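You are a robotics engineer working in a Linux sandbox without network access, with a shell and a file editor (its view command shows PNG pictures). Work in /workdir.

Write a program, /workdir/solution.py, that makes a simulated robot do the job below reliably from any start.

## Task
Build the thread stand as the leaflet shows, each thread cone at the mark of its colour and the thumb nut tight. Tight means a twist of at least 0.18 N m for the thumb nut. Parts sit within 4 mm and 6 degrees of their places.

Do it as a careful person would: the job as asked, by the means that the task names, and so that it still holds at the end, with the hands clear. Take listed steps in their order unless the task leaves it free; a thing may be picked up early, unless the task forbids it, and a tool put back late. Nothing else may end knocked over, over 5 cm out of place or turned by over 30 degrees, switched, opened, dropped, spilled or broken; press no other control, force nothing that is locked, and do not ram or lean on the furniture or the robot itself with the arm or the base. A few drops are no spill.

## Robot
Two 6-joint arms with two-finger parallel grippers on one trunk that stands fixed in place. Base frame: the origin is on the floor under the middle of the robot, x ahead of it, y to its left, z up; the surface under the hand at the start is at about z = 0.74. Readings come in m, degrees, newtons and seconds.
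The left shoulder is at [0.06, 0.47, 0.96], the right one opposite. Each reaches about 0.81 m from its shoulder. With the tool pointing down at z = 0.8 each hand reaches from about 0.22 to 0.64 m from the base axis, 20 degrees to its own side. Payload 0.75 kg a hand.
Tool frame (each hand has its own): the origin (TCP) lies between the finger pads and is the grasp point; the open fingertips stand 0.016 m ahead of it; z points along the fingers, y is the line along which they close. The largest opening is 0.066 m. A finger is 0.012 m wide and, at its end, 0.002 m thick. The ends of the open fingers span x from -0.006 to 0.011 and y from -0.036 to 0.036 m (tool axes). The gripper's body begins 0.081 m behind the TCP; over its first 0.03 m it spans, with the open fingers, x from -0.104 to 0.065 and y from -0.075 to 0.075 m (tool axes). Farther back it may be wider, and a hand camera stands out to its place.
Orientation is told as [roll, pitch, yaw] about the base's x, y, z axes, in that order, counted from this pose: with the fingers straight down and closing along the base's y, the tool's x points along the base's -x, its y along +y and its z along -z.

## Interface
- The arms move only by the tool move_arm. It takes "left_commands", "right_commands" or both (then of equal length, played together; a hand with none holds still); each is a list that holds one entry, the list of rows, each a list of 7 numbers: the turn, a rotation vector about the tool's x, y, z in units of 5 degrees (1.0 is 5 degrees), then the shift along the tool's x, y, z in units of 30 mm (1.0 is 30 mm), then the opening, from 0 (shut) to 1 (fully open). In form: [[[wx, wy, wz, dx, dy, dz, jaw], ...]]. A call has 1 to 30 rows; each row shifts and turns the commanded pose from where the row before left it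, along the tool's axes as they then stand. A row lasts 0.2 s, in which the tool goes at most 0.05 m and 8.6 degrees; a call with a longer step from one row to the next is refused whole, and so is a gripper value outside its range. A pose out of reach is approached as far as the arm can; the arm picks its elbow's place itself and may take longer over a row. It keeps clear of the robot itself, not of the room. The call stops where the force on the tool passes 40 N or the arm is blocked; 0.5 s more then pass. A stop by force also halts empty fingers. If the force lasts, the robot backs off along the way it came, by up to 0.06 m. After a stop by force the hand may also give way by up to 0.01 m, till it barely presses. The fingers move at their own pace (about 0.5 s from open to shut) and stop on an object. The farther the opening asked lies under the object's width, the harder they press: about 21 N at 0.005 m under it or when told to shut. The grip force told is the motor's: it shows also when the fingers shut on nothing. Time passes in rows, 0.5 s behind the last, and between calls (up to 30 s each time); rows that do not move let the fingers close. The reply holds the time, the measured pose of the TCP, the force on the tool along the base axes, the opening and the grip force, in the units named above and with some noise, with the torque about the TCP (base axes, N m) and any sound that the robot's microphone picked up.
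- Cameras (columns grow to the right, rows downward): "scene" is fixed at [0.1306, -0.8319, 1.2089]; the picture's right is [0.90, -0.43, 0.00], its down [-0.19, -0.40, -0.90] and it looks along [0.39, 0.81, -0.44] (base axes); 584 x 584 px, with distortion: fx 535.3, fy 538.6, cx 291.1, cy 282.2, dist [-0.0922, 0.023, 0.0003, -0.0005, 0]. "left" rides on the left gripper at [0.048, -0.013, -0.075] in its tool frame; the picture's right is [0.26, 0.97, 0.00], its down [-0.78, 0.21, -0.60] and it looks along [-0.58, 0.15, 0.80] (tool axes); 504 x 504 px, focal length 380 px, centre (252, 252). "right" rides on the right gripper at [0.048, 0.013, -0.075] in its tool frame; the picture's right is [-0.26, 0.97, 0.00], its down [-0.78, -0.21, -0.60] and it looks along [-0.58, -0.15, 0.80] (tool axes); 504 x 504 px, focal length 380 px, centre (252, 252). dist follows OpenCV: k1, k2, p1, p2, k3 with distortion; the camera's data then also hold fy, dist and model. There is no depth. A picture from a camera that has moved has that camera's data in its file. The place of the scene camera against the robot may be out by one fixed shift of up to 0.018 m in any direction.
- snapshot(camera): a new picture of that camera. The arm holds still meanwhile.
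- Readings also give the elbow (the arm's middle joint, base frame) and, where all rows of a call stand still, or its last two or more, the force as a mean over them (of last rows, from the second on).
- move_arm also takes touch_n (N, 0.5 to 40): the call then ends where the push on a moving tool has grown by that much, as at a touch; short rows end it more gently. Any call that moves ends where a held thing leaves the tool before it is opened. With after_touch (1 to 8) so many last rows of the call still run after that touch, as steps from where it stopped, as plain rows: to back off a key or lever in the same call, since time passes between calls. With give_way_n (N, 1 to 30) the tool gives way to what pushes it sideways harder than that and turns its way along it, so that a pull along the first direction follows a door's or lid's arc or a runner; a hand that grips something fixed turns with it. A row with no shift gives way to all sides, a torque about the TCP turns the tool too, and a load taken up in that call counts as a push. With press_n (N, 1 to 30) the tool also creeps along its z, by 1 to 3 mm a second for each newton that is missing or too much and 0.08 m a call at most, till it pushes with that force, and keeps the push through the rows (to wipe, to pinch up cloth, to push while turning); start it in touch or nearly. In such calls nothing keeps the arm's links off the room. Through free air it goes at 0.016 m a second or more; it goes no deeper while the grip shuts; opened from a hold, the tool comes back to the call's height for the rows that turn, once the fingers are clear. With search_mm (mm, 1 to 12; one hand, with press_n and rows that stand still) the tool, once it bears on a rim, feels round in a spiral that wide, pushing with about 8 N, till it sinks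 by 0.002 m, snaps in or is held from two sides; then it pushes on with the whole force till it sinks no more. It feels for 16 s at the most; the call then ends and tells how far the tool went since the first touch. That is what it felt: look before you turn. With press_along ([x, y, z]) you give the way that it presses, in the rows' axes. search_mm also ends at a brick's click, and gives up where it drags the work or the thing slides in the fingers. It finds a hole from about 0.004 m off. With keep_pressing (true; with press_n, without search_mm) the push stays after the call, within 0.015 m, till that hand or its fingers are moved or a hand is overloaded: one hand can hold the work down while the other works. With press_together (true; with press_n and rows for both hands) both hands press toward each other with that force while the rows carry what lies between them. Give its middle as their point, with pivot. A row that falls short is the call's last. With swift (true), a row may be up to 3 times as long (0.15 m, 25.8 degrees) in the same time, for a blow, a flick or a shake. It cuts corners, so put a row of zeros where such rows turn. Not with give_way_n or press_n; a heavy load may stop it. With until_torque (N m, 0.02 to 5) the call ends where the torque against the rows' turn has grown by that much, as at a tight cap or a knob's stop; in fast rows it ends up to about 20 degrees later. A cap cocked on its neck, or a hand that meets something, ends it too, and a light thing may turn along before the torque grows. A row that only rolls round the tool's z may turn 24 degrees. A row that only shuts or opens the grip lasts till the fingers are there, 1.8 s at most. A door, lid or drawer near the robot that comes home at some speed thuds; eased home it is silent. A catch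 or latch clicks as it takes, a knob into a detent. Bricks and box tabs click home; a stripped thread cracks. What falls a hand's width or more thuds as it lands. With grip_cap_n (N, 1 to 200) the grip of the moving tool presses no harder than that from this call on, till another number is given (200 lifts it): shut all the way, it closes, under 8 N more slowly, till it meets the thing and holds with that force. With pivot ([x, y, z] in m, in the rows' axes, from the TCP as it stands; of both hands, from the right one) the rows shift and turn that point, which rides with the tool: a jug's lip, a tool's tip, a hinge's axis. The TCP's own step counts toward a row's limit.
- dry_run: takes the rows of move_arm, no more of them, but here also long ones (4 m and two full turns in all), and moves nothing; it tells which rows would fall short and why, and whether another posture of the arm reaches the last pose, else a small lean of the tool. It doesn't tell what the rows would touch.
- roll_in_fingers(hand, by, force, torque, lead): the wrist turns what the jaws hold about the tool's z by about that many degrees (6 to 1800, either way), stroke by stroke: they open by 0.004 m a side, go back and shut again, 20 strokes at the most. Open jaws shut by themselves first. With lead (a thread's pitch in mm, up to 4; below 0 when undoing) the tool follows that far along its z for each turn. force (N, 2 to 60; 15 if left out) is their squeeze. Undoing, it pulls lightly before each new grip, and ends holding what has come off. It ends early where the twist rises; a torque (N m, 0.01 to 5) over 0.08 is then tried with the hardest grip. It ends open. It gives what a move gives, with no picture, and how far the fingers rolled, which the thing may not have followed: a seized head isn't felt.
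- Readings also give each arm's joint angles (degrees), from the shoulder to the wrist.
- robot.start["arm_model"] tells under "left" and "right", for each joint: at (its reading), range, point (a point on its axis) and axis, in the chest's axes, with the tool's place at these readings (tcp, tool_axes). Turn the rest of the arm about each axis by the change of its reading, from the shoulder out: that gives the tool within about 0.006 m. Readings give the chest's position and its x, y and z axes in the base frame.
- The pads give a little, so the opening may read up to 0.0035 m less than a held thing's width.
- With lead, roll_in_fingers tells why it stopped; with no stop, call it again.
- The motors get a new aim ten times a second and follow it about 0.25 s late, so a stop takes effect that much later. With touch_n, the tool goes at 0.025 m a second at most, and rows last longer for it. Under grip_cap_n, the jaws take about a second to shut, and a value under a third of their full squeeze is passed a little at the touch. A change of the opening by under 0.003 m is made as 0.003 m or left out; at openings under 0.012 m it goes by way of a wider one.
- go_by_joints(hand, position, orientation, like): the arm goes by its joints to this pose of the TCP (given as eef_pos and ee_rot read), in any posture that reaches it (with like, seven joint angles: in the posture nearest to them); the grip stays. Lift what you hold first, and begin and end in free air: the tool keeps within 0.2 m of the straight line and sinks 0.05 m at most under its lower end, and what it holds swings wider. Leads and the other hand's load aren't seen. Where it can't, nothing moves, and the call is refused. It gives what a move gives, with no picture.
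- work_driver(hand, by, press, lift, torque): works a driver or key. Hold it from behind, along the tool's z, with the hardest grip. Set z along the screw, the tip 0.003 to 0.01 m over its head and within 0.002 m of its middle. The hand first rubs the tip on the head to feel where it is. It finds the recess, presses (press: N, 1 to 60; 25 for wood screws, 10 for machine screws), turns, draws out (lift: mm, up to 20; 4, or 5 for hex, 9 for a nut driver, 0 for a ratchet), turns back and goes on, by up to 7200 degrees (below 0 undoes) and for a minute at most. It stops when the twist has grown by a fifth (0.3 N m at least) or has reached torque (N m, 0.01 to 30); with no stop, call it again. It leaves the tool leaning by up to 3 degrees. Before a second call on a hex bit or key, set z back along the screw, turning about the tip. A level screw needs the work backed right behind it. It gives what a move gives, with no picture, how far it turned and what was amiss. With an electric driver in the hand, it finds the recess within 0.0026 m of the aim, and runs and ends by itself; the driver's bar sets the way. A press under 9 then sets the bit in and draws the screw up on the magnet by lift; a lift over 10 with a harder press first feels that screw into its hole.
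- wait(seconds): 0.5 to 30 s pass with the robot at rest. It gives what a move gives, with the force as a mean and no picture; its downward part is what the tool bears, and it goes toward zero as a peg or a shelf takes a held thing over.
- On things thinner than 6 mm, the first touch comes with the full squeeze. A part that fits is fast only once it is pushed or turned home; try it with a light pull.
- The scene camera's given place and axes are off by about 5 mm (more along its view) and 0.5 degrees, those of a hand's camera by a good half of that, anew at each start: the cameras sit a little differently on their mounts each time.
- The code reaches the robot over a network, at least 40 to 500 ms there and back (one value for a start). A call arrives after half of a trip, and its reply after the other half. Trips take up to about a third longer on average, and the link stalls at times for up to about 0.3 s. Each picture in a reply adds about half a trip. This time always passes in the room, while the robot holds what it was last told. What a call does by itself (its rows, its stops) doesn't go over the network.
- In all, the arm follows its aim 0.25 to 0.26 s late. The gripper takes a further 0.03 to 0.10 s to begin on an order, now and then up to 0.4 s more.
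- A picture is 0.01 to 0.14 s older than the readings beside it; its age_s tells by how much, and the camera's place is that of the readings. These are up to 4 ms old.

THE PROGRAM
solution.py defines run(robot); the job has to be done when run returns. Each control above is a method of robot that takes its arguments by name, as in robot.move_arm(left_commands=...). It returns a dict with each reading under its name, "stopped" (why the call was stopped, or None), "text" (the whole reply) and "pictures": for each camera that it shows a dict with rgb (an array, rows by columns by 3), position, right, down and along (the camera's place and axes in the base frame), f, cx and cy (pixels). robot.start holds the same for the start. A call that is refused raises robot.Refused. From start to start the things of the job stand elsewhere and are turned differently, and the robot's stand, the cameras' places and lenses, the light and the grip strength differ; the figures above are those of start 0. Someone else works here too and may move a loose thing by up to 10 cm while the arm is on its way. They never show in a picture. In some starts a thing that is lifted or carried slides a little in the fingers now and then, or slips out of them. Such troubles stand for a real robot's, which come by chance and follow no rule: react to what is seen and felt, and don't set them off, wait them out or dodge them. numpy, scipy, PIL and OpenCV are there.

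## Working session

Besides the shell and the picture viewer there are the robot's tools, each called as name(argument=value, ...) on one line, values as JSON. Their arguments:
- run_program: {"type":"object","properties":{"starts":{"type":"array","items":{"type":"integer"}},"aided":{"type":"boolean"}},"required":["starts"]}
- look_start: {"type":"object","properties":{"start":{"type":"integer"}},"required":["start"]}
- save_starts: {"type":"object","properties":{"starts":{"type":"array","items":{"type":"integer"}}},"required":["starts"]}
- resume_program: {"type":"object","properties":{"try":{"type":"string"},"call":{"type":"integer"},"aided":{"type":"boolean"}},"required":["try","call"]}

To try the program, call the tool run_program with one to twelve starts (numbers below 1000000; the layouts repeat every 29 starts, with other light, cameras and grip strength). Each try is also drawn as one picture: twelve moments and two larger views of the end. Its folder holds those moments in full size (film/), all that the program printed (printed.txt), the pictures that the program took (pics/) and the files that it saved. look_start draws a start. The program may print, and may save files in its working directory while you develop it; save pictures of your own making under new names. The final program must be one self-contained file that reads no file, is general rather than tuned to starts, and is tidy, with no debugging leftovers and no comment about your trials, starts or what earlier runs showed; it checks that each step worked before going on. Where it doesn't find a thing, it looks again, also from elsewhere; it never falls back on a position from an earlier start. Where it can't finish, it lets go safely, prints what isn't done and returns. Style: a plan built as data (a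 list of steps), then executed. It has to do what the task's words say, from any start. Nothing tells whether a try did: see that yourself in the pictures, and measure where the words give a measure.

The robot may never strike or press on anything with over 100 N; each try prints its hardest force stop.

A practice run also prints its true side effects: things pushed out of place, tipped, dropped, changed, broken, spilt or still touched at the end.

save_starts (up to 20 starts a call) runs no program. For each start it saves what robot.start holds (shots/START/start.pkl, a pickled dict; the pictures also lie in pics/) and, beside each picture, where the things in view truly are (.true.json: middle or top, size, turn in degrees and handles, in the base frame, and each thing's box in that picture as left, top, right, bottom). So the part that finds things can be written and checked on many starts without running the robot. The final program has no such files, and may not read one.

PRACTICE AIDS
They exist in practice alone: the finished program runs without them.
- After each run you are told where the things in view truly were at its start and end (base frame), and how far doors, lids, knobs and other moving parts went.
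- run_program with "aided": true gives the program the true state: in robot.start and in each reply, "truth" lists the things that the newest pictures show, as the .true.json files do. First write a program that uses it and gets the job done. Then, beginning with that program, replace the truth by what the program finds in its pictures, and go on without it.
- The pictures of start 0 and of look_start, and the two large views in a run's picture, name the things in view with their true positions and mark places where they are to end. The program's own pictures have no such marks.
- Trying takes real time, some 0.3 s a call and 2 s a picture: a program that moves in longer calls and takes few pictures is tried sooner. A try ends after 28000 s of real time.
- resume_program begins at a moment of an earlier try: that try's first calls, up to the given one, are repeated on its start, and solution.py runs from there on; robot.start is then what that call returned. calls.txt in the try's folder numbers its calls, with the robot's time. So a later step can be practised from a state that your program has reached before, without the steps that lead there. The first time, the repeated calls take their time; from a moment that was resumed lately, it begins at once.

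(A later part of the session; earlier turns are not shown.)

```bash
cd /workdir && cat src/10_geom.py src/15_kin.py src/20_shape.py src/25_parts.py
```

```text
from collections import namedtuple
from contextlib import suppress
from copy import copy
from dataclasses import dataclass
from itertools import islice, permutations, product
from operator import itemgetter

import cv2
import numpy as np
from scipy.spatial import ConvexHull
from scipy.spatial.transform import Rotation

# ------------------------------------------------------------------ geometry

MM, DEG = 1e-3, np.pi / 180
UP = np.array([0.0, 0.0, 1.0])
TABLE, TABLE_SIZE = 0.74, np.array([0.545, 1.2])
FINGERS_DOWN = np.diag([-1.0, 1.0, -1.0])
norm, inv, first = np.linalg.norm, np.linalg.inv, itemgetter(0)


def unit(v):
    return v / np.maximum(norm(v, axis=-1, keepdims=True), 1e-12)


def turn(vector):
    return cv2.Rodrigues(np.array(vector, float))[0]


def turn_of(R):
    return Rotation.from_matrix(R).as_rotvec()


def rot_y(a):
    c, s = np.cos(a), np.sin(a)
    return np.array([[c, 0, s], [0, 1, 0], [-s, 0, c]])


def rot_z(a):
    c, s = np.cos(a), np.sin(a)
    return np.array([[c, -s, 0], [s, c, 0], [0, 0, 1]])


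def frame(p=(0, 0, 0), R=np.eye(3)):
    T = np.eye(4)
    T[:3, :3], T[:3, 3] = R, p
    return T


def carry(T, points):
    return np.asarray(points) @ T[:3, :3].T + T[:3, 3]


def carry_balls(T, balls):
    return np.c_[carry(T, balls[:, :3]), balls[:, 3]]


def nudged(T, x):
    """T shifted by x[:3] and turned about its own origin by x[3:], in the outer axes."""
    return frame(T[:3, 3] + x[:3], turn(x[3:6]) @ T[:3, :3])


def gap(A, B):
    """The nudge that takes A to B."""
    return np.r_[B[:3, 3] - A[:3, 3], turn_of(B[:3, :3] @ A[:3, :3].T)]


def raised(T, height):
    return frame(T[:3, 3] + UP * height, T[:3, :3])


def yaw_of(T):
    return np.arctan2(-T[0, 1], T[1, 1])


def levelled(T, z=TABLE):
    return frame([*T[:2, 3], z], rot_z(yaw_of(T)))


def laid(p, axis):
    """A pose at p whose z runs along an axis and whose y is level."""
    return frame(p, rot_z(np.arctan2(axis[1], axis[0])) @ rot_y(np.arccos(unit(axis)[2])))


def cells(xs, ys, z):
    return np.stack(np.broadcast_arrays(xs[:, None], ys, z), -1).reshape(-1, 3)


def wrap(a, period=2 * np.pi):
    return (a + period / 2) % period - period / 2


def skew(v):
    return np.array([[0, -v[2], v[1]], [v[2], 0, -v[0]], [-v[1], v[0], 0]])


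def lever(arm):
    """Maps a nudge at one point to the nudge at a point `arm` away from it."""
    return np.block([[np.eye(3), -skew(arm)], [np.zeros((3, 3)), np.eye(3)]])


def spread(xy, z, lean, yaw):
    """Covariance of a pose from its deviations in mm and degrees."""
    return np.diag(np.array([xy * MM, xy * MM, z * MM, lean * DEG, lean * DEG, yaw * DEG]) ** 2)


# ------------------------------------------------------------------ the robot's build

SIDE = {'left': 1, 'right': -1}
LINKS = np.array([[0, 0, 0], [0.0596, 0, 0.3], [0, 0, 0.3], [0, 0, 0], [0, 0, 0.1997], [0, 0, 0]])
LIMITS = np.array([[-175, 175], [-104, 70], [2, 178], [-175, 175], [-105, 126], [-175, 175]]) * DEG
STIFFNESS = np.array([43.0, 265.0, 227.0, 10.0, 37.0, 10.0])      # N m a radian
PLAY = np.array([0.25, 0.5, 0.38, 0.1, 0.12, 0.18]) * DEG         # lag of each joint from friction
REACH = 0.594                                                     # shoulder to wrist
FULL_OPENING = 0.066
FOCAL, SIZE = 379.6, 504                                          # of the hands' cameras, in pixels
PAD = np.array([2.0, 0.0, 8.0]) * MM                              # where a part's axis passes the pads
JOINT_LEVERS = np.array([0.5, 0.3, 0.25, 0.2, 0.2, 0.25])         # metres of way counted for a radian


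def shoulder(hand):
    return np.array([0.06, 0.47 * SIDE[hand], 0.96])


def camera_mount(hand):
    s = SIDE[hand]
    axes = [[0.2556 * s, 0.9668, 0], [-0.776, 0.2052 * s, -0.5965], [-0.5767, 0.1525 * s, 0.8026]]
    return frame([0.048, -0.0128 * s, -0.075], Rotation.from_matrix(np.transpose(axes)).as_matrix())


def forward(hand, q):
    """The tool's pose, and each joint's place and axis."""
    p, R, places, axes = shoulder(hand), np.eye(3), [], []
    for i, (angle, link) in enumerate(zip(q, LINKS)):
        rolls = i in (0, 3, 5)
        places.append(p)
        axes.append(R[:, 2 if rolls else 1])
        R = R @ (rot_z(angle) if rolls else rot_y(angle))
        p = p + R @ link
    return frame(p, R), np.array(places), np.array(axes)


def jacobian(hand, q):
    T, places, axes = forward(hand, q)
    return np.c_[np.cross(axes, T[:3, 3] - places), axes].T


def wrist_of(hand, T):
    return T[:3, 3] - LINKS[4, 2] * T[:3, 2] - shoulder(hand)


def joints_for(hand, T):
    w = wrist_of(hand, T)
    upper, lower, bend = norm(LINKS[1]), LINKS[2, 2], np.arctan2(LINKS[1, 0], LINKS[1, 2])
    elbow = np.arccos(np.clip((w @ w - upper ** 2 - lower ** 2) / (2 * upper * lower), -1, 1))
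    q1 = np.arctan2(w[1], w[0])
    q2 = np.arctan2(norm(w[:2]), w[2]) - bend - np.arctan2(lower * np.sin(elbow), upper + lower * np.cos(elbow))
    M = (rot_z(q1) @ rot_y(q2 + elbow + bend)).T @ T[:3, :3]
    return np.array([q1, q2, elbow + bend, np.arctan2(M[1, 2], M[0, 2]),
                     np.arccos(np.clip(M[2, 2], -1, 1)), np.arctan2(M[2, 1], -M[2, 0])])


def read_pose(reply, hand):
    R = Rotation.from_euler('xyz', reply[hand + '_ee_rot'], degrees=True).as_matrix()
    return frame(reply[hand + '_eef_pos'], R @ FINGERS_DOWN)


def finger_hulls(width):
    """Corners of the convex pieces of both fingers, in the tool's frame."""
    wedge = [(x, y, 16) for x in (-1.6, 8.2) for y in (0, 1.9)]
    wedge += [(x, y, -50) for x in (-25.2, 22.2) for y in (6.4, 28.6)]
    heel = [(x, y, z) for y in (8, 23.3)
            for x, z in ((29.8, -50.5), (30.9, -58), (28.9, -61), (0, -80), (0, -45))]
    return [(np.array(hull) * MM + [0, width / 2, 0]) * [1, side, 1]
            for side in (1, -1) for hull in (wedge, heel)]


def finger_mask(mount, width):
    """The pixels of a hand's picture that its fingers cover, with a margin."""
    mask = np.zeros((SIZE, SIZE), np.uint8)
    for hull in finger_hulls(width):
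        q = carry(inv(mount), hull)
        uv = q[:, :2] / np.maximum(q[:, 2:], 3 * MM) * FOCAL + (SIZE - 1) / 2
        cv2.fillConvexPoly(mask, cv2.convexHull(np.int32(np.round(uv))), 1)
    return cv2.dilate(mask, cv2.getStructuringElement(cv2.MORPH_ELLIPSE, (11, 11))) > 0


def weight_torques(hand, q):
    """What the links' weight does to each joint, N m."""
    T, places, axes = forward(hand, q)
    centres = [(places[1] + places[2]) / 2, (places[2] + places[4]) / 2, places[4] + 0.07 * T[:3, 2]]
    torques = np.zeros(6)
    for centre, weight, last in zip(centres, (5.0, 5.0, 5.5), (1, 2, 4)):
        moments = np.cross(centre - places[:last + 1], -weight * UP)
        torques[:last + 1] += (moments * axes[:last + 1]).sum(1)
    return torques


def tool_pose(p, azimuth, tilt):
    """The tool at p, its fingers leaning from straight down by `tilt` toward `azimuth`."""
    return frame(p, rot_z(azimuth) @ rot_y(-tilt) @ FINGERS_DOWN)


def bearing(hand, p):
    return np.arctan2(*(p - shoulder(hand))[1::-1])


def in_range(q, margin):
    return (q > LIMITS[:, 0] + margin).all() and (q < LIMITS[:, 1] - margin).all() and q[4] > 2.3 * margin


def reachable(hand, T):
    """Joint angles for a pose that the arm takes with some ease, else None."""
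    if norm(wrist_of(hand, T)) > REACH:
        return None
    q = joints_for(hand, T)
    return q if in_range(q, 6 * DEG) and abs(q[3]) < 80 * DEG else None


def body_balls(width):
    """Balls (x, y, z, radius) that fill the gripper with a little to spare, in the tool's frame."""
    balls = []
    for wedge in finger_hulls(width)[::2]:
        balls += [(*(a + (b - a) * t), 0.002 + 0.003 * t) for a, b in zip(wedge[:4], wedge[4:])
                  for t in (0, 0.12, 0.25, 0.4, 0.6, 0.8, 1, 1.25)]
    balls += [(x, y, -0.093, 0.017) for x in (-0.008, 0.018) for y in np.linspace(-0.063, 0.063, 7)]
    balls += [(0.051, y, -0.085, 0.02) for y in (-0.014, 0.014)]
    balls += [(x, y, -0.115, 0.028) for x in (-0.05, -0.083) for y in (-0.012, 0.012)]
    return np.array(balls + [(0, 0, z, 0.045) for z in (-0.13, -0.165, -0.2)])


def arm_balls(hand, q, tool_balls):
    T, places, _ = forward(hand, q)
    forearm = places[4] + np.linspace(0.15, 1, 6)[:, None] * (places[2] - places[4])
    return np.r_[carry_balls(T, tool_balls), np.c_[forearm, np.full(6, 0.045)]]


# ------------------------------------------------------------------ edge models

def circle(radius, z, x=0.0, y=0.0, n=32):
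    a = (np.arange(n) + 0.5) * 2 * np.pi / n
    return np.c_[x + radius * np.cos(a), y + radius * np.sin(a), np.full(n, z)]


def oblong(dx, dy, z, x=0.0, y=0.0):
    return np.array([[x + a * dx / 2, y + b * dy / 2, z]
                     for a, b in ((1, 1), (-1, 1), (-1, -1), (1, -1))])


Solid = namedtuple('Solid', 'pose half round')


def box(least, most):
    least, most = np.array(least), np.array(most)
    return Solid(frame((least + most) / 2), (most - least) / 2, False)


def clearance(balls, solids):
    """For each ball (x, y, z, radius), the room between it and the nearest box or cylinder."""
    room = np.full(len(balls), 0.1)
    least, most = balls[:, :3].min(0) - 0.1, balls[:, :3].max(0) + 0.1
    for pose, half, round_ in solids:
        extent = abs(pose[:3, :3]) @ half
        if (pose[:3, 3] + extent > least).all() and (pose[:3, 3] - extent < most).all():
            p = abs((balls[:, :3] - pose[:3, 3]) @ pose[:3, :3])
            d = np.c_[np.hypot(p[:, 0], p[:, 1]), p[:, 2]] - half[1:] if round_ else p - half
            room = np.minimum(room, norm(np.maximum(d, 0), axis=1) + np.minimum(d.max(1), 0) - balls[:, 3])
    return room


class Shape:
    """Points on the edges of a part, and the convex blocks that hide them; built in mm."""

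    def __init__(self, pitch=2.0):
        self.pitch, self.blocks, self.solids = pitch, [], []
        self.data, self.paint = np.zeros((0, 18)), np.zeros(0, 'U8')

    def edge(self, a, b, face1, face2, out, paint, limb=False, sunk=0.0):
        n = max(1, round(norm(b - a) / self.pitch))
        points = a + (np.arange(n)[:, None] + 0.5) / n * (b - a)
        rest = np.r_[unit(b - a), face1, face2, out, limb, sunk * MM, norm(b - a) / n * MM]
        self.data = np.r_[self.data, np.c_[points * MM, np.tile(rest, (n, 1))]]
        self.paint = np.r_[self.paint, [paint] * n]

    def block(self, low, high, paint, edges='bst'):
        """A convex block between two outlines.

        `edges` names those that show: b(ottom), s(ide), t(op), or T for a rounded top edge.
        """
        low2, high2 = np.roll(low, -1, 0), np.roll(high, -1, 0)
        sides = unit(np.cross(low2 - low, high - low))
        for i, side in enumerate(sides):
            if 'b' in edges:
                self.edge(low[i], low2[i], side, -UP, side - UP, paint)
            if 't' in edges.lower():
                self.edge(high[i], high2[i], side, UP, side + UP, paint, limb='T' in edges)
            if 's' in edges:
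                self.edge(low[i], high[i], side, sides[i - 1], side + sides[i - 1], paint,
                          limb=len(low) > 8)
        faces = np.r_[sides, [UP, -UP]]
        self.blocks.append((faces, (faces * np.r_[low, high[:1], low[:1]]).sum(1) * MM))
        least, most = np.r_[low, high].min(0) * MM, np.r_[low, high].max(0) * MM
        self.solids.append(Solid(frame((least + most) / 2), (most - least) / 2, len(low) > 8))
        return self

    def hull(self, corners, paint):
        """A convex block around some corners, of which only the silhouette shows."""
        hull = ConvexHull(corners)
        faces = hull.equations[:, :3]
        for i, (ends, neighbours) in enumerate(zip(hull.simplices, hull.neighbors)):
            for k, j in enumerate(neighbours):
                if i < j and faces[i] @ faces[j] < 0.995:
                    self.edge(*corners[np.delete(ends, k)], faces[i], faces[j], faces[i] + faces[j], paint, True)
        self.blocks.append((faces, -hull.equations[:, 3] * MM))
        return self

    def mark(self, outline, paint, inside=True, sunk=0.0):
        """An outline on an upward face, with `paint` inside it or around it."""
        for a, b in zip(outline, np.roll(outline, -1, 0)):
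            out = unit(np.cross(b - a, UP)) * (1 if inside else -1)
            self.edge(a, b, UP, UP, out, paint, sunk=sunk)
        return self

    def add(self, other, pose):
        """Takes in another shape at a pose."""
        R, data = pose[:3, :3], other.data.copy()
        data[:, :15] = (data[:, :15].reshape(-1, 5, 3) @ R.T).reshape(-1, 15)
        data[:, :3] += pose[:3, 3]
        self.data, self.paint = np.r_[self.data, data], np.r_[self.paint, other.paint]
        self.blocks += [(faces @ R.T, offsets + faces @ R.T @ pose[:3, 3]) for faces, offsets in other.blocks]
        self.solids += other.solids_at(pose)
        return self

    def solids_at(self, pose):
        return [Solid(pose @ s.pose, s.half, s.round) for s in self.solids]

    def balls(self, radius=2 * MM):
        """Small balls over the part's edges, to test it against other things."""
        points = self.data[:, :3]
        points = points[np.unique(np.round(points / (9 * MM)), axis=0, return_index=True)[1]]
        return np.c_[points, np.full(len(points), radius)]

    def hides(self, eye, points):
        ray = points - eye
        hidden = np.zeros(len(points), bool)
        least, most = self.data[:, :3].min(0), self.data[:, :3].max(0)
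        near = norm(np.cross(unit(ray), (least + most) / 2 - eye), axis=1) < norm(most - least) / 2 + 0.01
        for faces, offsets in self.blocks if near.any() else ():
            rate = ray[near] @ faces.T
            t = (offsets - 0.1 * MM - faces @ eye) / np.where(abs(rate) < 1e-12, 1e-12, rate)
            enter = np.where(rate < 0, t, 0).max(1)
            leave = np.where(rate < 0, 1, t).min(1)
            hidden[near] |= enter < np.minimum(leave, 1)
        return hidden

    def seen_from(self, eye):
        """Indices of the edge points that an eye (in the part's frame) sees."""
        sight = unit(eye - self.data[:, :3])
        one, two = ((sight * self.data[:, i:i + 3]).sum(1) for i in (6, 9))
        shown = np.where(self.data[:, 15] > 0, one * two < 0, np.maximum(one, two) > 0.03)
        index = np.flatnonzero(shown)
        return index[~self.hides(eye, self.data[index, :3] + self.data[index, 16:17] * UP)]


# ------------------------------------------------------------------ the parts (mm, z up from the foot)

COLOURS = ('blue', 'orange', 'red', 'green')
BOSSES = [(-12.0, 74.0 * (1.5 - i)) for i in range(4)]
BOSS_TOP, SOCKET, SOCKET_TOP = 31.8, (46.0, 0.0), 56.0
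RACK_HOLES = [('pin', 97.5, 5.3), ('pin', 62.5, 5.3), ('pin', 27.5, 5.3), ('pin', -7.5, 5.3),
              ('upper mast', -47.5, 9.65), ('lower mast', -92.5, 12.7)]
RACK_FLOOR, LEAFLET_LEAN = 6.0, 30 * DEG


def base_shape():
    shape = Shape(2.5).block(oblong(135, 299.5, 0), oblong(135, 299.5, 11), 'grey', 'T')
    shape.solids = [box((-0.0675, -0.15, 0), (0.0675, 0.15, 0.007))]      # fingertips may touch its top
    for x, y in BOSSES:
        shape.block(circle(11.95, 12, x, y), circle(11.95, BOSS_TOP, x, y), 'grey')
        shape.mark(circle(6.15, BOSS_TOP, x, y, 16), 'grey', inside=False)
        shape.mark(circle(4, BOSS_TOP - 1.8, x, y, 16), 'any', sunk=1.8)
        shape.mark(oblong(13.55, 57.7, 12, -55.1, y), 'white', inside=False)
    shape.block(oblong(30, 30, 12, *SOCKET), oblong(30, 30, SOCKET_TOP, *SOCKET), 'grey')
    shape.mark(oblong(19.9, 19.9, SOCKET_TOP, *SOCKET), 'grey', inside=False)
    shape.mark(oblong(15.9, 15.9, SOCKET_TOP - 2, *SOCKET), 'any', sunk=2)
    return shape.mark(oblong(18.2, 290.2, 12, -55), 'white')


def rack_shape():
    shape = Shape(3).block(oblong(44, 235, 0), oblong(44, 235, 30), 'wood', 't')
    for _, y, radius in RACK_HOLES:
        shape.mark(circle(radius, 30, 0, y, 16), 'wood', inside=False)
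    return shape


def rack_holes():
    """Each slender part's name and its pose in the rack."""
    return [(name, frame(np.array([0, y, RACK_FLOOR]) * MM)) for name, y, _ in RACK_HOLES]


def leaflet_shape():
    """A leaning board on the y axis, and the prop behind it."""
    board = Shape(6).block(oblong(0.4, 420.4, 0), oblong(0.4, 420.4, 300.3), 'white')
    shape = Shape().add(board, frame(5 * MM * UP, rot_y(LEAFLET_LEAN)))
    shape.solids += [box((x, -0.21, 0), (0.19, 0.21, x / np.tan(LEAFLET_LEAN))) for x in np.arange(0.005, 0.16, 0.029)]
    return shape


def pin_shape():
    shape = Shape(1.5).block(circle(4, 1, n=16), circle(4, 99, n=16), 'any', 'bsT')
    return shape.mark(circle(3, 100, n=12), 'any')


def plate_shape():
    shape = Shape().block(circle(28, 0.2), circle(28, 8), 'black', 'bsT')
    return shape.mark(circle(25.55, 9), 'grey').mark(circle(7, 9, n=16), 'grey', inside=False)


def holder_shape():
    shape = Shape().block(circle(14.6, 0), circle(13, 29.5), 'white', 'bsT')
    shape.block(circle(13, 29.5), circle(9.1, 38), 'white', 'st')
    return shape.mark(circle(4.6, 38, n=16), 'white', inside=False)


def cone_shape(colour):
    shape = Shape(2.5).block(circle(19, 0), circle(19, 11), 'any', '')
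    shape.block(circle(25.9, 11), circle(19.3, 96.8), colour, 'bsT')
    shape.block(circle(12, 100.4), circle(11.7, 110), 'white')
    return shape.mark(circle(8.85, 110), 'white', inside=False)


def lower_mast_shape():
    shape = Shape(1.5).block(oblong(15.5, 15.5, 0), oblong(15.5, 15.5, 95), 'any', 'bs')
    shape.block(oblong(21, 21, 95), oblong(21, 21, 135), 'black')
    return shape.mark(oblong(12, 12, 133.2), 'black', sunk=1.8)


def upper_mast_shape():
    shape = Shape(1.5).block(oblong(11.5, 11.5, 0), oblong(11.5, 11.5, 93), 'any', 'bs')
    shape.block(oblong(20, 20, 93), oblong(20, 20, 97), 'black')
    shape.block(oblong(11.5, 11.5, 97), oblong(11.5, 11.5, 119), 'any', 'bsT')
    return shape.block(circle(2.9, 119, n=16), circle(2.9, 132.6, n=16), 'any', 'sT')


def guide_shape():
    shape = Shape(2.5).block(oblong(14.1, 244.2, 0, -58), oblong(14.1, 244.2, 9.9, -58), 'white')
    shape.block(oblong(39, 13.8, 0, -31.5), oblong(39, 13.8, 9.9, -31.5), 'white', 'bT')
    shape.block(oblong(24.2, 24.2, 0), oblong(24.2, 24.2, 22), 'white').mark(oblong(12, 12, 22), 'white', False)
    for _, y in BOSSES:
        shape.mark(circle(5.85, 10.1, -58, y, 16), 'white', inside=False)
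    return shape


def nut_shape():
    shape = Shape(1.5).block(circle(7, 0), circle(7, 5.5), 'black', '')
    shape.block(circle(15.15, 5.5), circle(15.15, 14), 'black', 'bsT')
    return shape.mark(circle(3.1, 14.7, n=16), 'black', inside=False)


@dataclass
class Kind:
    name: str
    shape: Shape
    paint: str
    level: float             # a height at which it shows this paint
    turns: int = 0           # how many turns about its axis look alike; 0 for a round part
    count: int = 1
    grip: float = 0.0        # the height at which it is gripped
    width: float = 0.0       # its width there
    stands: bool = True      # whether it may be put down on the table
    tilt: float = 28.0       # how far the hand should lean at most while it fits the part

    @property
    def top(self):
        return self.shape.data[:, 2].max()

    @property
    def lying(self):
        """Its pose when it lies along x on a level surface, or None if it is too flat to fall over."""
        profile = self.shape.data[:, [0, 2]]
        if self.top > np.ptp(profile[:, 0]) and self.width:
            hull = ConvexHull(profile)
            _, lean, offset = hull.equations[np.argmax(np.ptp(profile[hull.simplices, 1], axis=1) * hull.equations[:, 0])]
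            return frame(-offset * UP, rot_y(np.pi / 2 + np.arcsin(lean)))


KINDS = {kind.name: kind for kind in [
    Kind('base', base_shape(), 'grey', 6.5, turns=1),
    Kind('leaflet', leaflet_shape(), 'white', 3, turns=1),
    Kind('rack', rack_shape(), 'wood', 110, turns=1),
    Kind('pin', pin_shape(), 'grey', 98, count=4, grip=54, width=8, stands=False),
    *[Kind(colour + ' cone', cone_shape(colour), colour, 60, grip=82, width=41, tilt=20) for colour in COLOURS],
    Kind('guide arm', guide_shape(), 'white', 9.5, turns=1, grip=21.5, width=24),
    Kind('plate', plate_shape(), 'grey', 7.5, count=4, grip=4, width=56),
    Kind('holder', holder_shape(), 'white', 25, count=4, grip=17, width=27),
    Kind('lower mast', lower_mast_shape(), 'black', 128, turns=4, grip=116, width=21, stands=False),
    Kind('upper mast', upper_mast_shape(), 'black', 96, turns=4, grip=109, width=11.5, stands=False),
    Kind('thumb nut', nut_shape(), 'black', 11, grip=12, width=30, tilt=0),
]}
```

```bash
cd /workdir && cat src/30_view.py src/40_calib.py
```

```text
# ------------------------------------------------------------------ pictures

def ramp(x, low, high):
    return np.clip((x - low) / (high - low), 0, 1)


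def packed(image, dtype=np.uint8):
    """An image of values from 0 to 1, as whole numbers."""
    return np.round(image * np.iinfo(dtype).max).astype(dtype)


def sample(image, uv):
    """Values of a packed image at pixel positions."""
    flat = uv.reshape(-1, 1, 2).astype(np.float32)
    parts = [cv2.remap(image, flat[i:i + 30000], None, cv2.INTER_LINEAR,
                       borderMode=cv2.BORDER_REPLICATE) for i in range(0, len(flat), 30000)]
    values = np.concatenate(parts or [np.zeros(0)]).astype(np.float32) / np.iinfo(image.dtype).max
    return values.reshape(uv.shape[:-1] + image.shape[2:])


def heading(normal):
    """The nearest of eight directions in a picture."""
    return np.round(np.arctan2(normal[:, 1], normal[:, 0]) / np.pi * 8).astype(int) % 8


class Camera:
    """A hand's camera at some pose, and what is known to block its sight."""

    def __init__(self, pose, blind, screens=()):
        self.pose, self.blind, self.screens = pose, blind, screens
        self.focal, self.centre = FOCAL, (SIZE - 1) / 2

    def project(self, points):
        q = (points - self.pose[:3, 3]) @ self.pose[:3, :3]
        return q[..., :2] / np.maximum(q[..., 2:], 1e-3) * self.focal + self.centre

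    def ray(self, uv):
        xy = (np.asarray(uv, float) - self.centre) / self.focal
        return unit(np.concatenate([xy, np.ones_like(xy[..., :1])], -1) @ self.pose[:3, :3].T)

    def at_height(self, uv, z):
        ray, eye = self.ray(uv), self.pose[:3, 3]
        return eye + ray * (z - eye[2]) / np.minimum(ray[..., 2:], -1e-3)

    def frames(self, points):
        """Whether points lie in the picture, and clear of the fingers."""
        uv = self.project(points)
        col, row = np.clip(np.round(uv), 0, SIZE - 1).astype(int).T
        return ((uv > 4) & (uv < SIZE - 5)).all(-1) & ~self.blind[row, col]

    def shows(self, points):
        inside = self.frames(points)
        for shape, pose in self.screens:
            back = inv(pose)
            inside[inside] = ~shape.hides(carry(back, self.pose[:3, 3]), carry(back, points[inside]))
        return inside

    def covers(self, points):
        """How well it shows points on the table, from 0 to 1."""
        sight = self.pose[:3, 3] - points
        return self.shows(points) * ramp(unit(sight)[:, 2], 0.4, 0.7) * ramp(norm(sight, axis=1), 0.6, 0.4)

    def outline(self, shape, pose):
        """Visible edge points of a part: places, pixels, outward normals, paints, shares."""
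        index = shape.seen_from(carry(inv(pose), self.pose[:3, 3]))
        points = carry(pose, shape.data[index, :3])
        keep = self.shows(points)
        index, points = index[keep], points[keep]
        uv = self.project(points)
        along, out = (self.project(points + 1e-4 * shape.data[index, i:i + 3] @ pose[:3, :3].T) - uv
                      for i in (3, 12))
        normal = unit(along[:, ::-1] * [1, -1])
        normal *= np.where((normal * out).sum(1) < 0, -1, 1)[:, None]
        share = np.minimum(norm(along, axis=1) / 1e-4 * shape.data[index, 17] / 4, 1)
        return points, uv, normal, shape.paint[index], share


class View(Camera):
    """A picture, taken at some motor angles."""

    def __init__(self, picture, hand, motors, blind):
        super().__init__(None, blind)
        self.hand, self.motors, self.doubt, self.maps = hand, motors, None, {}
        self.focal, self.centre = picture['f'], np.array([picture['cx'], picture['cy']]) - 0.5
        self.image = packed(cv2.GaussianBlur(picture['rgb'] / np.float32(255), (0, 0), 0.6), np.uint16)
        self.lenience = 0.15                      # the worth of an edge that has the wrong colour
        light, warm, green = self.tones()
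        wood = (abs(warm - 0.65) < 0.25) & (abs(green - 0.04) < 0.1) & ~blind
        self.exposure = np.median(light[wood]) if wood.sum() > 2000 else np.log(125)

    @property
    def rgb(self):
        return self.image / np.float32(257)

    def tones(self):
        """Brightness, red against blue, and green against both, on a log scale."""
        rgb = self.rgb + 4
        r, g, b = cv2.split(cv2.log(rgb))
        return cv2.log(sum(cv2.split(rgb)) / 3), r - b, g - (r + b) / 2

    def paint(self, name):
        """A packed map of how much each pixel looks like the named surface."""
        if name not in self.maps:
            light, warm, green = self.tones()
            light, plain = light - self.exposure, ramp(abs(green), 0.22, 0.14)

            def tinted(hue, span, depth):
                r, g, b = cv2.split(self.rgb)
                off = wrap(np.arctan2(3 ** 0.5 * (g - b), 2 * r - g - b) / DEG - hue, 360)
                most = np.maximum(np.maximum(r, g), b)
                full = (most - np.minimum(np.minimum(r, g), b)) / (most + 8)
                return ramp(abs(off), 1.2 * span, 0.8 * span) * ramp(full, depth - 0.08, depth + 0.08)

            self.maps[name] = packed({
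                'black': lambda: ramp(light, -0.6, -0.95) * ramp(abs(warm), 0.8, 0.55),
                'grey': lambda: ramp(warm, 0.33, 0.18) * ramp(warm, -0.7, -0.5) * plain,
                'white': lambda: ramp(abs(warm - 0.15), 0.38, 0.24) * ramp(light, -0.6, -0.25) * plain,
                'wood': lambda: ramp(abs(warm - 0.7), 0.42, 0.3) * plain,
                'table': lambda: ramp(abs(warm - 0.7), 0.42, 0.3) * ramp(light, -0.75, -0.5) * plain,
                'blue': lambda: tinted(-125, 16, 0.38),
                'green': lambda: tinted(93, 30, 0.42),
                'red': lambda: tinted(-2, 12, 0.38),
                'orange': lambda: tinted(16, 7, 0.64),
            }[name]())
        return self.maps[name]

    def profiles(self, uv, normal, paint, reach):
        """Edge strength along each normal, in half pixels from -reach to reach."""
        steps = np.arange(-2 * reach - 1, 2 * reach + 2) / 2
        spots = uv[:, None] + steps[:, None] * normal[:, None]
        tangent = normal[:, None, ::-1] * [1, -1]
        colour = sum(sample(self.image, spots + k * tangent) for k in (-1, 0, 1)) * (255 / 3)
        level = colour.mean(2)[:, 1:-1]
        slope = norm(colour[:, 2:] - colour[:, :-2], axis=2)
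        strength = slope / (level + 25)
        fits = np.ones_like(strength)
        for name in set(paint) - {'any'}:
            mine = paint == name
            fits[mine] = sample(self.paint(name), spots[mine, 1:-1] - 2 * normal[mine, None])
        return steps[1:-1], slope, strength / (strength + 0.07) * (self.lenience + (1 - self.lenience) * fits)

    def edges(self, uv, normal, paint, reach):
        """Offset to the best edge near each outline point, and its worth."""
        steps, slope, worth = self.profiles(uv, normal, paint, int(np.ceil(reach)) + 1)
        peak = (slope[:, 1:-1] >= slope[:, :-2]) & (slope[:, 1:-1] > slope[:, 2:])
        score = peak * worth[:, 1:-1] * np.exp(-0.5 * (steps[1:-1] / reach) ** 2)
        rows, best = np.arange(len(uv)), score.argmax(1) + 1
        a, b, c = (slope[rows, best + k] for k in (-1, 0, 1))
        offset = steps[best] + np.clip(0.25 * (c - a) / np.maximum(2 * b - a - c, 1e-6), -0.3, 0.3)
        return offset, np.where(score.max(1) > 0, worth[rows, best], 0)

    def slopes(self):
        """Edge strength across each of eight directions."""
        if 'slopes' not in self.maps:
            soft = cv2.GaussianBlur(self.rgb, (0, 0), 0.8)
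            dx, dy = (cv2.Sobel(soft, -1, i, 1 - i, scale=1 / 8) for i in (1, 0))
            xx, xy, yy = (dx * dx).sum(2), (dx * dy).sum(2), (dy * dy).sum(2)
            level, maps = soft.mean(2) + 25, []
            for a in np.arange(8) * np.pi / 8:
                c, s = float(np.cos(a)), float(np.sin(a))
                across = np.maximum(c * c * xx + 2 * c * s * xy + s * s * yy, 0)
                strength = np.sqrt(across) / level
                aligned = (across / (xx + yy + 1e-6)) ** 2
                maps.append(packed(strength / (strength + 0.05) * aligned * ~self.blind))
            self.maps['slopes'] = maps
        return self.maps['slopes']

    def scan(self, shape, pose, shifts):
        """How well a part's outline fits at each of many shifts of its pose."""
        points, _, normal, _, share = self.outline(shape, pose)
        spots, way = self.project(points + shifts[:, None]), heading(normal)
        scores = [sample(slope, spots[:, way == k]) @ share[way == k] for k, slope in enumerate(self.slopes())]
        return sum(scores) / (share.sum() + 5)

    def sweep(self, shape, pose, reach, blur=1.2, level=True):
        """The pose shifted (level, or across the sight) to where its outline fits best, and how well."""
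        points, uv, normal, paint, share = self.outline(shape, pose)
        if len(uv) < 8:
            return pose, 0.0
        pad, total = reach + 3, np.zeros((2 * reach + 1,) * 2, np.float32)
        slopes = [np.pad(m, pad) for m in self.slopes()]
        paints = {name: np.pad(self.paint(name) * np.float32(0.85 / 255) + 0.15, pad) for name in set(paint) - {'any'}}
        edge_at, paint_at = (np.round(spots).astype(int) + 3 for spots in (uv, uv - 2 * normal))
        for (u, v), (i, j), k, name, w in zip(edge_at, paint_at, heading(normal), paint, share):
            n = len(total)
            edge = slopes[k][v:v + n, u:u + n] * np.float32(w / 255)
            total += edge * paints[name][j:j + n, i:i + n] if name in paints else edge
        total = cv2.GaussianBlur(total / share.sum(), (0, 0), blur)
        offsets = np.arange(-reach, reach + 1)
        total *= 1 - 0.15 * (offsets[:, None] ** 2 + offsets ** 2) / reach ** 2
        row, col = np.unravel_index(total.argmax(), total.shape)
        middle, eye = points.mean(0), self.pose[:3, 3]
        pixel = self.project(middle) + [col - reach, row - reach]
        place = self.at_height(pixel, middle[2]) if level else eye + self.ray(pixel) * norm(middle - eye)
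        return nudged(pose, np.r_[place - middle, 0, 0, 0]), float(total.max())


class Fit:
    """A part's pose as fitted to one picture."""

    def __init__(self, view, shape, guess, cov, start=None, reaches=(5, 3, 2, 1.5, 1.2)):
        shift = lever(guess[:3, 3] - view.pose[:3, 3])
        prior = inv(cov + shift @ view.doubt @ shift.T)
        self.pose = guess if start is None else start
        self.support, self.count, self.info = 0.0, 0.0, np.zeros((6, 6))
        for reach in reaches:
            points, uv, normal, paint, share = view.outline(shape, self.pose)
            if len(uv) < 8:
                self.support = 0.0
                break
            offset, worth = view.edges(uv, normal, paint, reach)
            grad = np.stack([((view.project(points + 1e-5 * e) - uv) * normal).sum(1) / 1e-5
                             for e in np.eye(3)], 1)
            J = np.c_[grad, np.cross(points - self.pose[:3, 3], grad)]
            pull, step = prior @ gap(self.pose, guess), np.zeros(6)
            for scale in (reach, reach / 2, reach / 3, reach / 3):
                weight = share * worth ** 2 / (1 + ((offset - J @ step) / scale) ** 2) ** 2
                self.info = J.T @ (J * weight[:, None])
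                step = np.linalg.solve(self.info + prior, J.T @ (weight * offset) + pull)
            self.pose = nudged(self.pose, step)
            hit = (abs(offset - J @ step) < 1.0) * ramp(worth, 0.2, 0.45)
            self.support, self.count = float(hit @ share / share.sum()), float(hit @ share)
        self.view, self.cov = view, inv(self.info + prior)
        moved = gap(guess, self.pose)
        self.surprise = float(np.sqrt(moved @ prior @ moved))


# ------------------------------------------------------------------ calibration

def finger_shape():
    shape = Shape(0.8)
    for wedge in finger_hulls(FULL_OPENING)[::2]:
        shape.hull(wedge / MM, 'black')
    keep = shape.data[:, 2] > -0.036
    shape.data, shape.paint = shape.data[keep], shape.paint[keep]
    return shape


class Calibration:
    """Where the hands and their cameras truly are, learnt from pictures of the base and the fingers.

    Each arm has 17 unknowns: six joint offsets, the shift and lean of its foot, its camera's seat.
    Each place at which the base was seen adds three: x, y and yaw.
    """

    DEVIATION = np.r_[np.array([1.5, 0.6, 0.6, 3, 2, 2]) * DEG, [2.5 * MM] * 3, [0.25 * DEG] * 2,
                      [2.2 * MM] * 3, [0.2 * DEG] * 3]
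    SPAN = {'left': np.arange(17), 'right': np.arange(17, 34)}
    SCATTER = spread(0.25, 0.25, 0.05, 0.05)

    def __init__(self):
        self.x, self.cov = np.zeros(34), np.diag(np.tile(self.DEVIATION, 2) ** 2)
        self.sightings, self.seats = [], {hand: [] for hand in SIDE}

    def foot(self, hand):
        ideal = frame(shoulder(hand))
        return nudged(ideal, np.r_[self.x[self.SPAN[hand][6:11]], 0]) @ inv(ideal)

    def mount(self, hand):
        return nudged(camera_mount(hand), self.x[self.SPAN[hand][11:]])

    def tool(self, hand, motors):
        return self.foot(hand) @ forward(hand, motors + self.x[self.SPAN[hand][:6]])[0]

    def motors(self, hand, tool):
        return joints_for(hand, inv(self.foot(hand)) @ tool) - self.x[self.SPAN[hand][:6]]

    def camera(self, hand, motors):
        """The camera's pose at these motor angles, and how it hangs on the unknowns."""
        tool = self.tool(hand, motors)
        pose = tool @ self.mount(hand)
        H = np.zeros((6, len(self.x)))
        H[:, self.SPAN[hand]] = np.c_[lever(pose[:3, 3] - tool[:3, 3]) @ jacobian(hand, motors),
                                      lever(pose[:3, 3] - shoulder(hand))[:, :5],
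                                      np.kron(np.eye(2), tool[:3, :3])]
        return pose, H

    def doubt(self, hand, q):
        H = self.camera(hand, q)[1]
        return H @ self.cov @ H.T + self.SCATTER

    def place(self, view):
        """Gives a hand's picture the camera pose that is best known by now."""
        view.pose, view.doubt = self.camera(view.hand, view.motors)[0], self.doubt(view.hand, view.motors)
        return view

    def base(self, first=-3):
        x, y, yaw = self.x[first:][:3]
        return frame([x, y, TABLE], rot_z(yaw))

    def new_place(self, pose):
        self.x = np.r_[self.x, pose[:2, 3], yaw_of(pose)]
        self.cov = np.pad(self.cov, (0, 3))
        self.cov[-3:, -3:] = np.diag([0.05, 0.05, 0.1]) ** 2

    def misfit(self, hand, q, seen, info, first):
        """One sighting's residual, its slope and its noise."""
        camera, H = self.camera(hand, q)
        base = camera @ seen
        shift = lever(base[:3, 3] - camera[:3, 3])
        H = -shift @ H
        H[[0, 1, 5], [first, first + 1, first + 2]] = 1
        return gap(self.base(first), base), H, inv(info + inv(spread(50, 50, 30, 30))) + shift @ self.SCATTER @ shift.T

    def add(self, hand, q, fit):
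        sighting = (hand, q, inv(fit.view.pose) @ fit.pose, fit.info)
        if self.sightings:
            residual, H, noise = self.misfit(*sighting, len(self.x) - 3)
        if not self.sightings or residual @ np.linalg.solve(H @ self.cov @ H.T + noise, residual) > 120:
            self.new_place(fit.pose)
        self.sightings.append((*sighting, len(self.x) - 3))
        self.solve()

    def add_fingers(self, view):
        hand, view, shape = view.hand, copy(view), finger_shape()
        view.pose, view.doubt = camera_mount(hand), spread(2.5, 2.5, 0.25, 0.25)
        view.blind, view.maps = np.zeros_like(view.blind), {}
        start = view.sweep(shape, np.eye(4), 30, level=False)[0]
        fit = Fit(view, shape, np.eye(4), np.zeros((6, 6)), start, (10, 8, 6, 4, 3, 2, 1.5))
        if fit.support > 0.6:
            self.seats[hand].append(gap(view.pose, inv(fit.pose) @ view.pose))
            self.solve()

    def solve(self):
        extra = len(self.x) - 34
        for _ in range(3):
            info = np.diag(np.r_[np.tile(self.DEVIATION, 2) ** -2, np.ones(extra)])
            pull = info @ np.r_[-self.x[:34], np.zeros(extra)]
            for hand, seats in self.seats.items():
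                if seats:
                    part = self.SPAN[hand][11:]
                    weight = 1 / np.diag(spread(0.35, 0.5, 0.15, 0.15))
                    info[part, part] += weight
                    pull[part] += weight * (np.median(seats, 0) - self.x[part])
            for sighting in self.sightings:
                residual, H, noise = self.misfit(*sighting)
                weight = inv(noise + H @ self.cov @ H.T)
                weight = inv(noise) / (1 + residual @ weight @ residual / 30)
                info += H.T @ weight @ H
                pull += H.T @ weight @ residual
            self.x = self.x + np.linalg.solve(info, pull)
        self.cov = inv(info)
```

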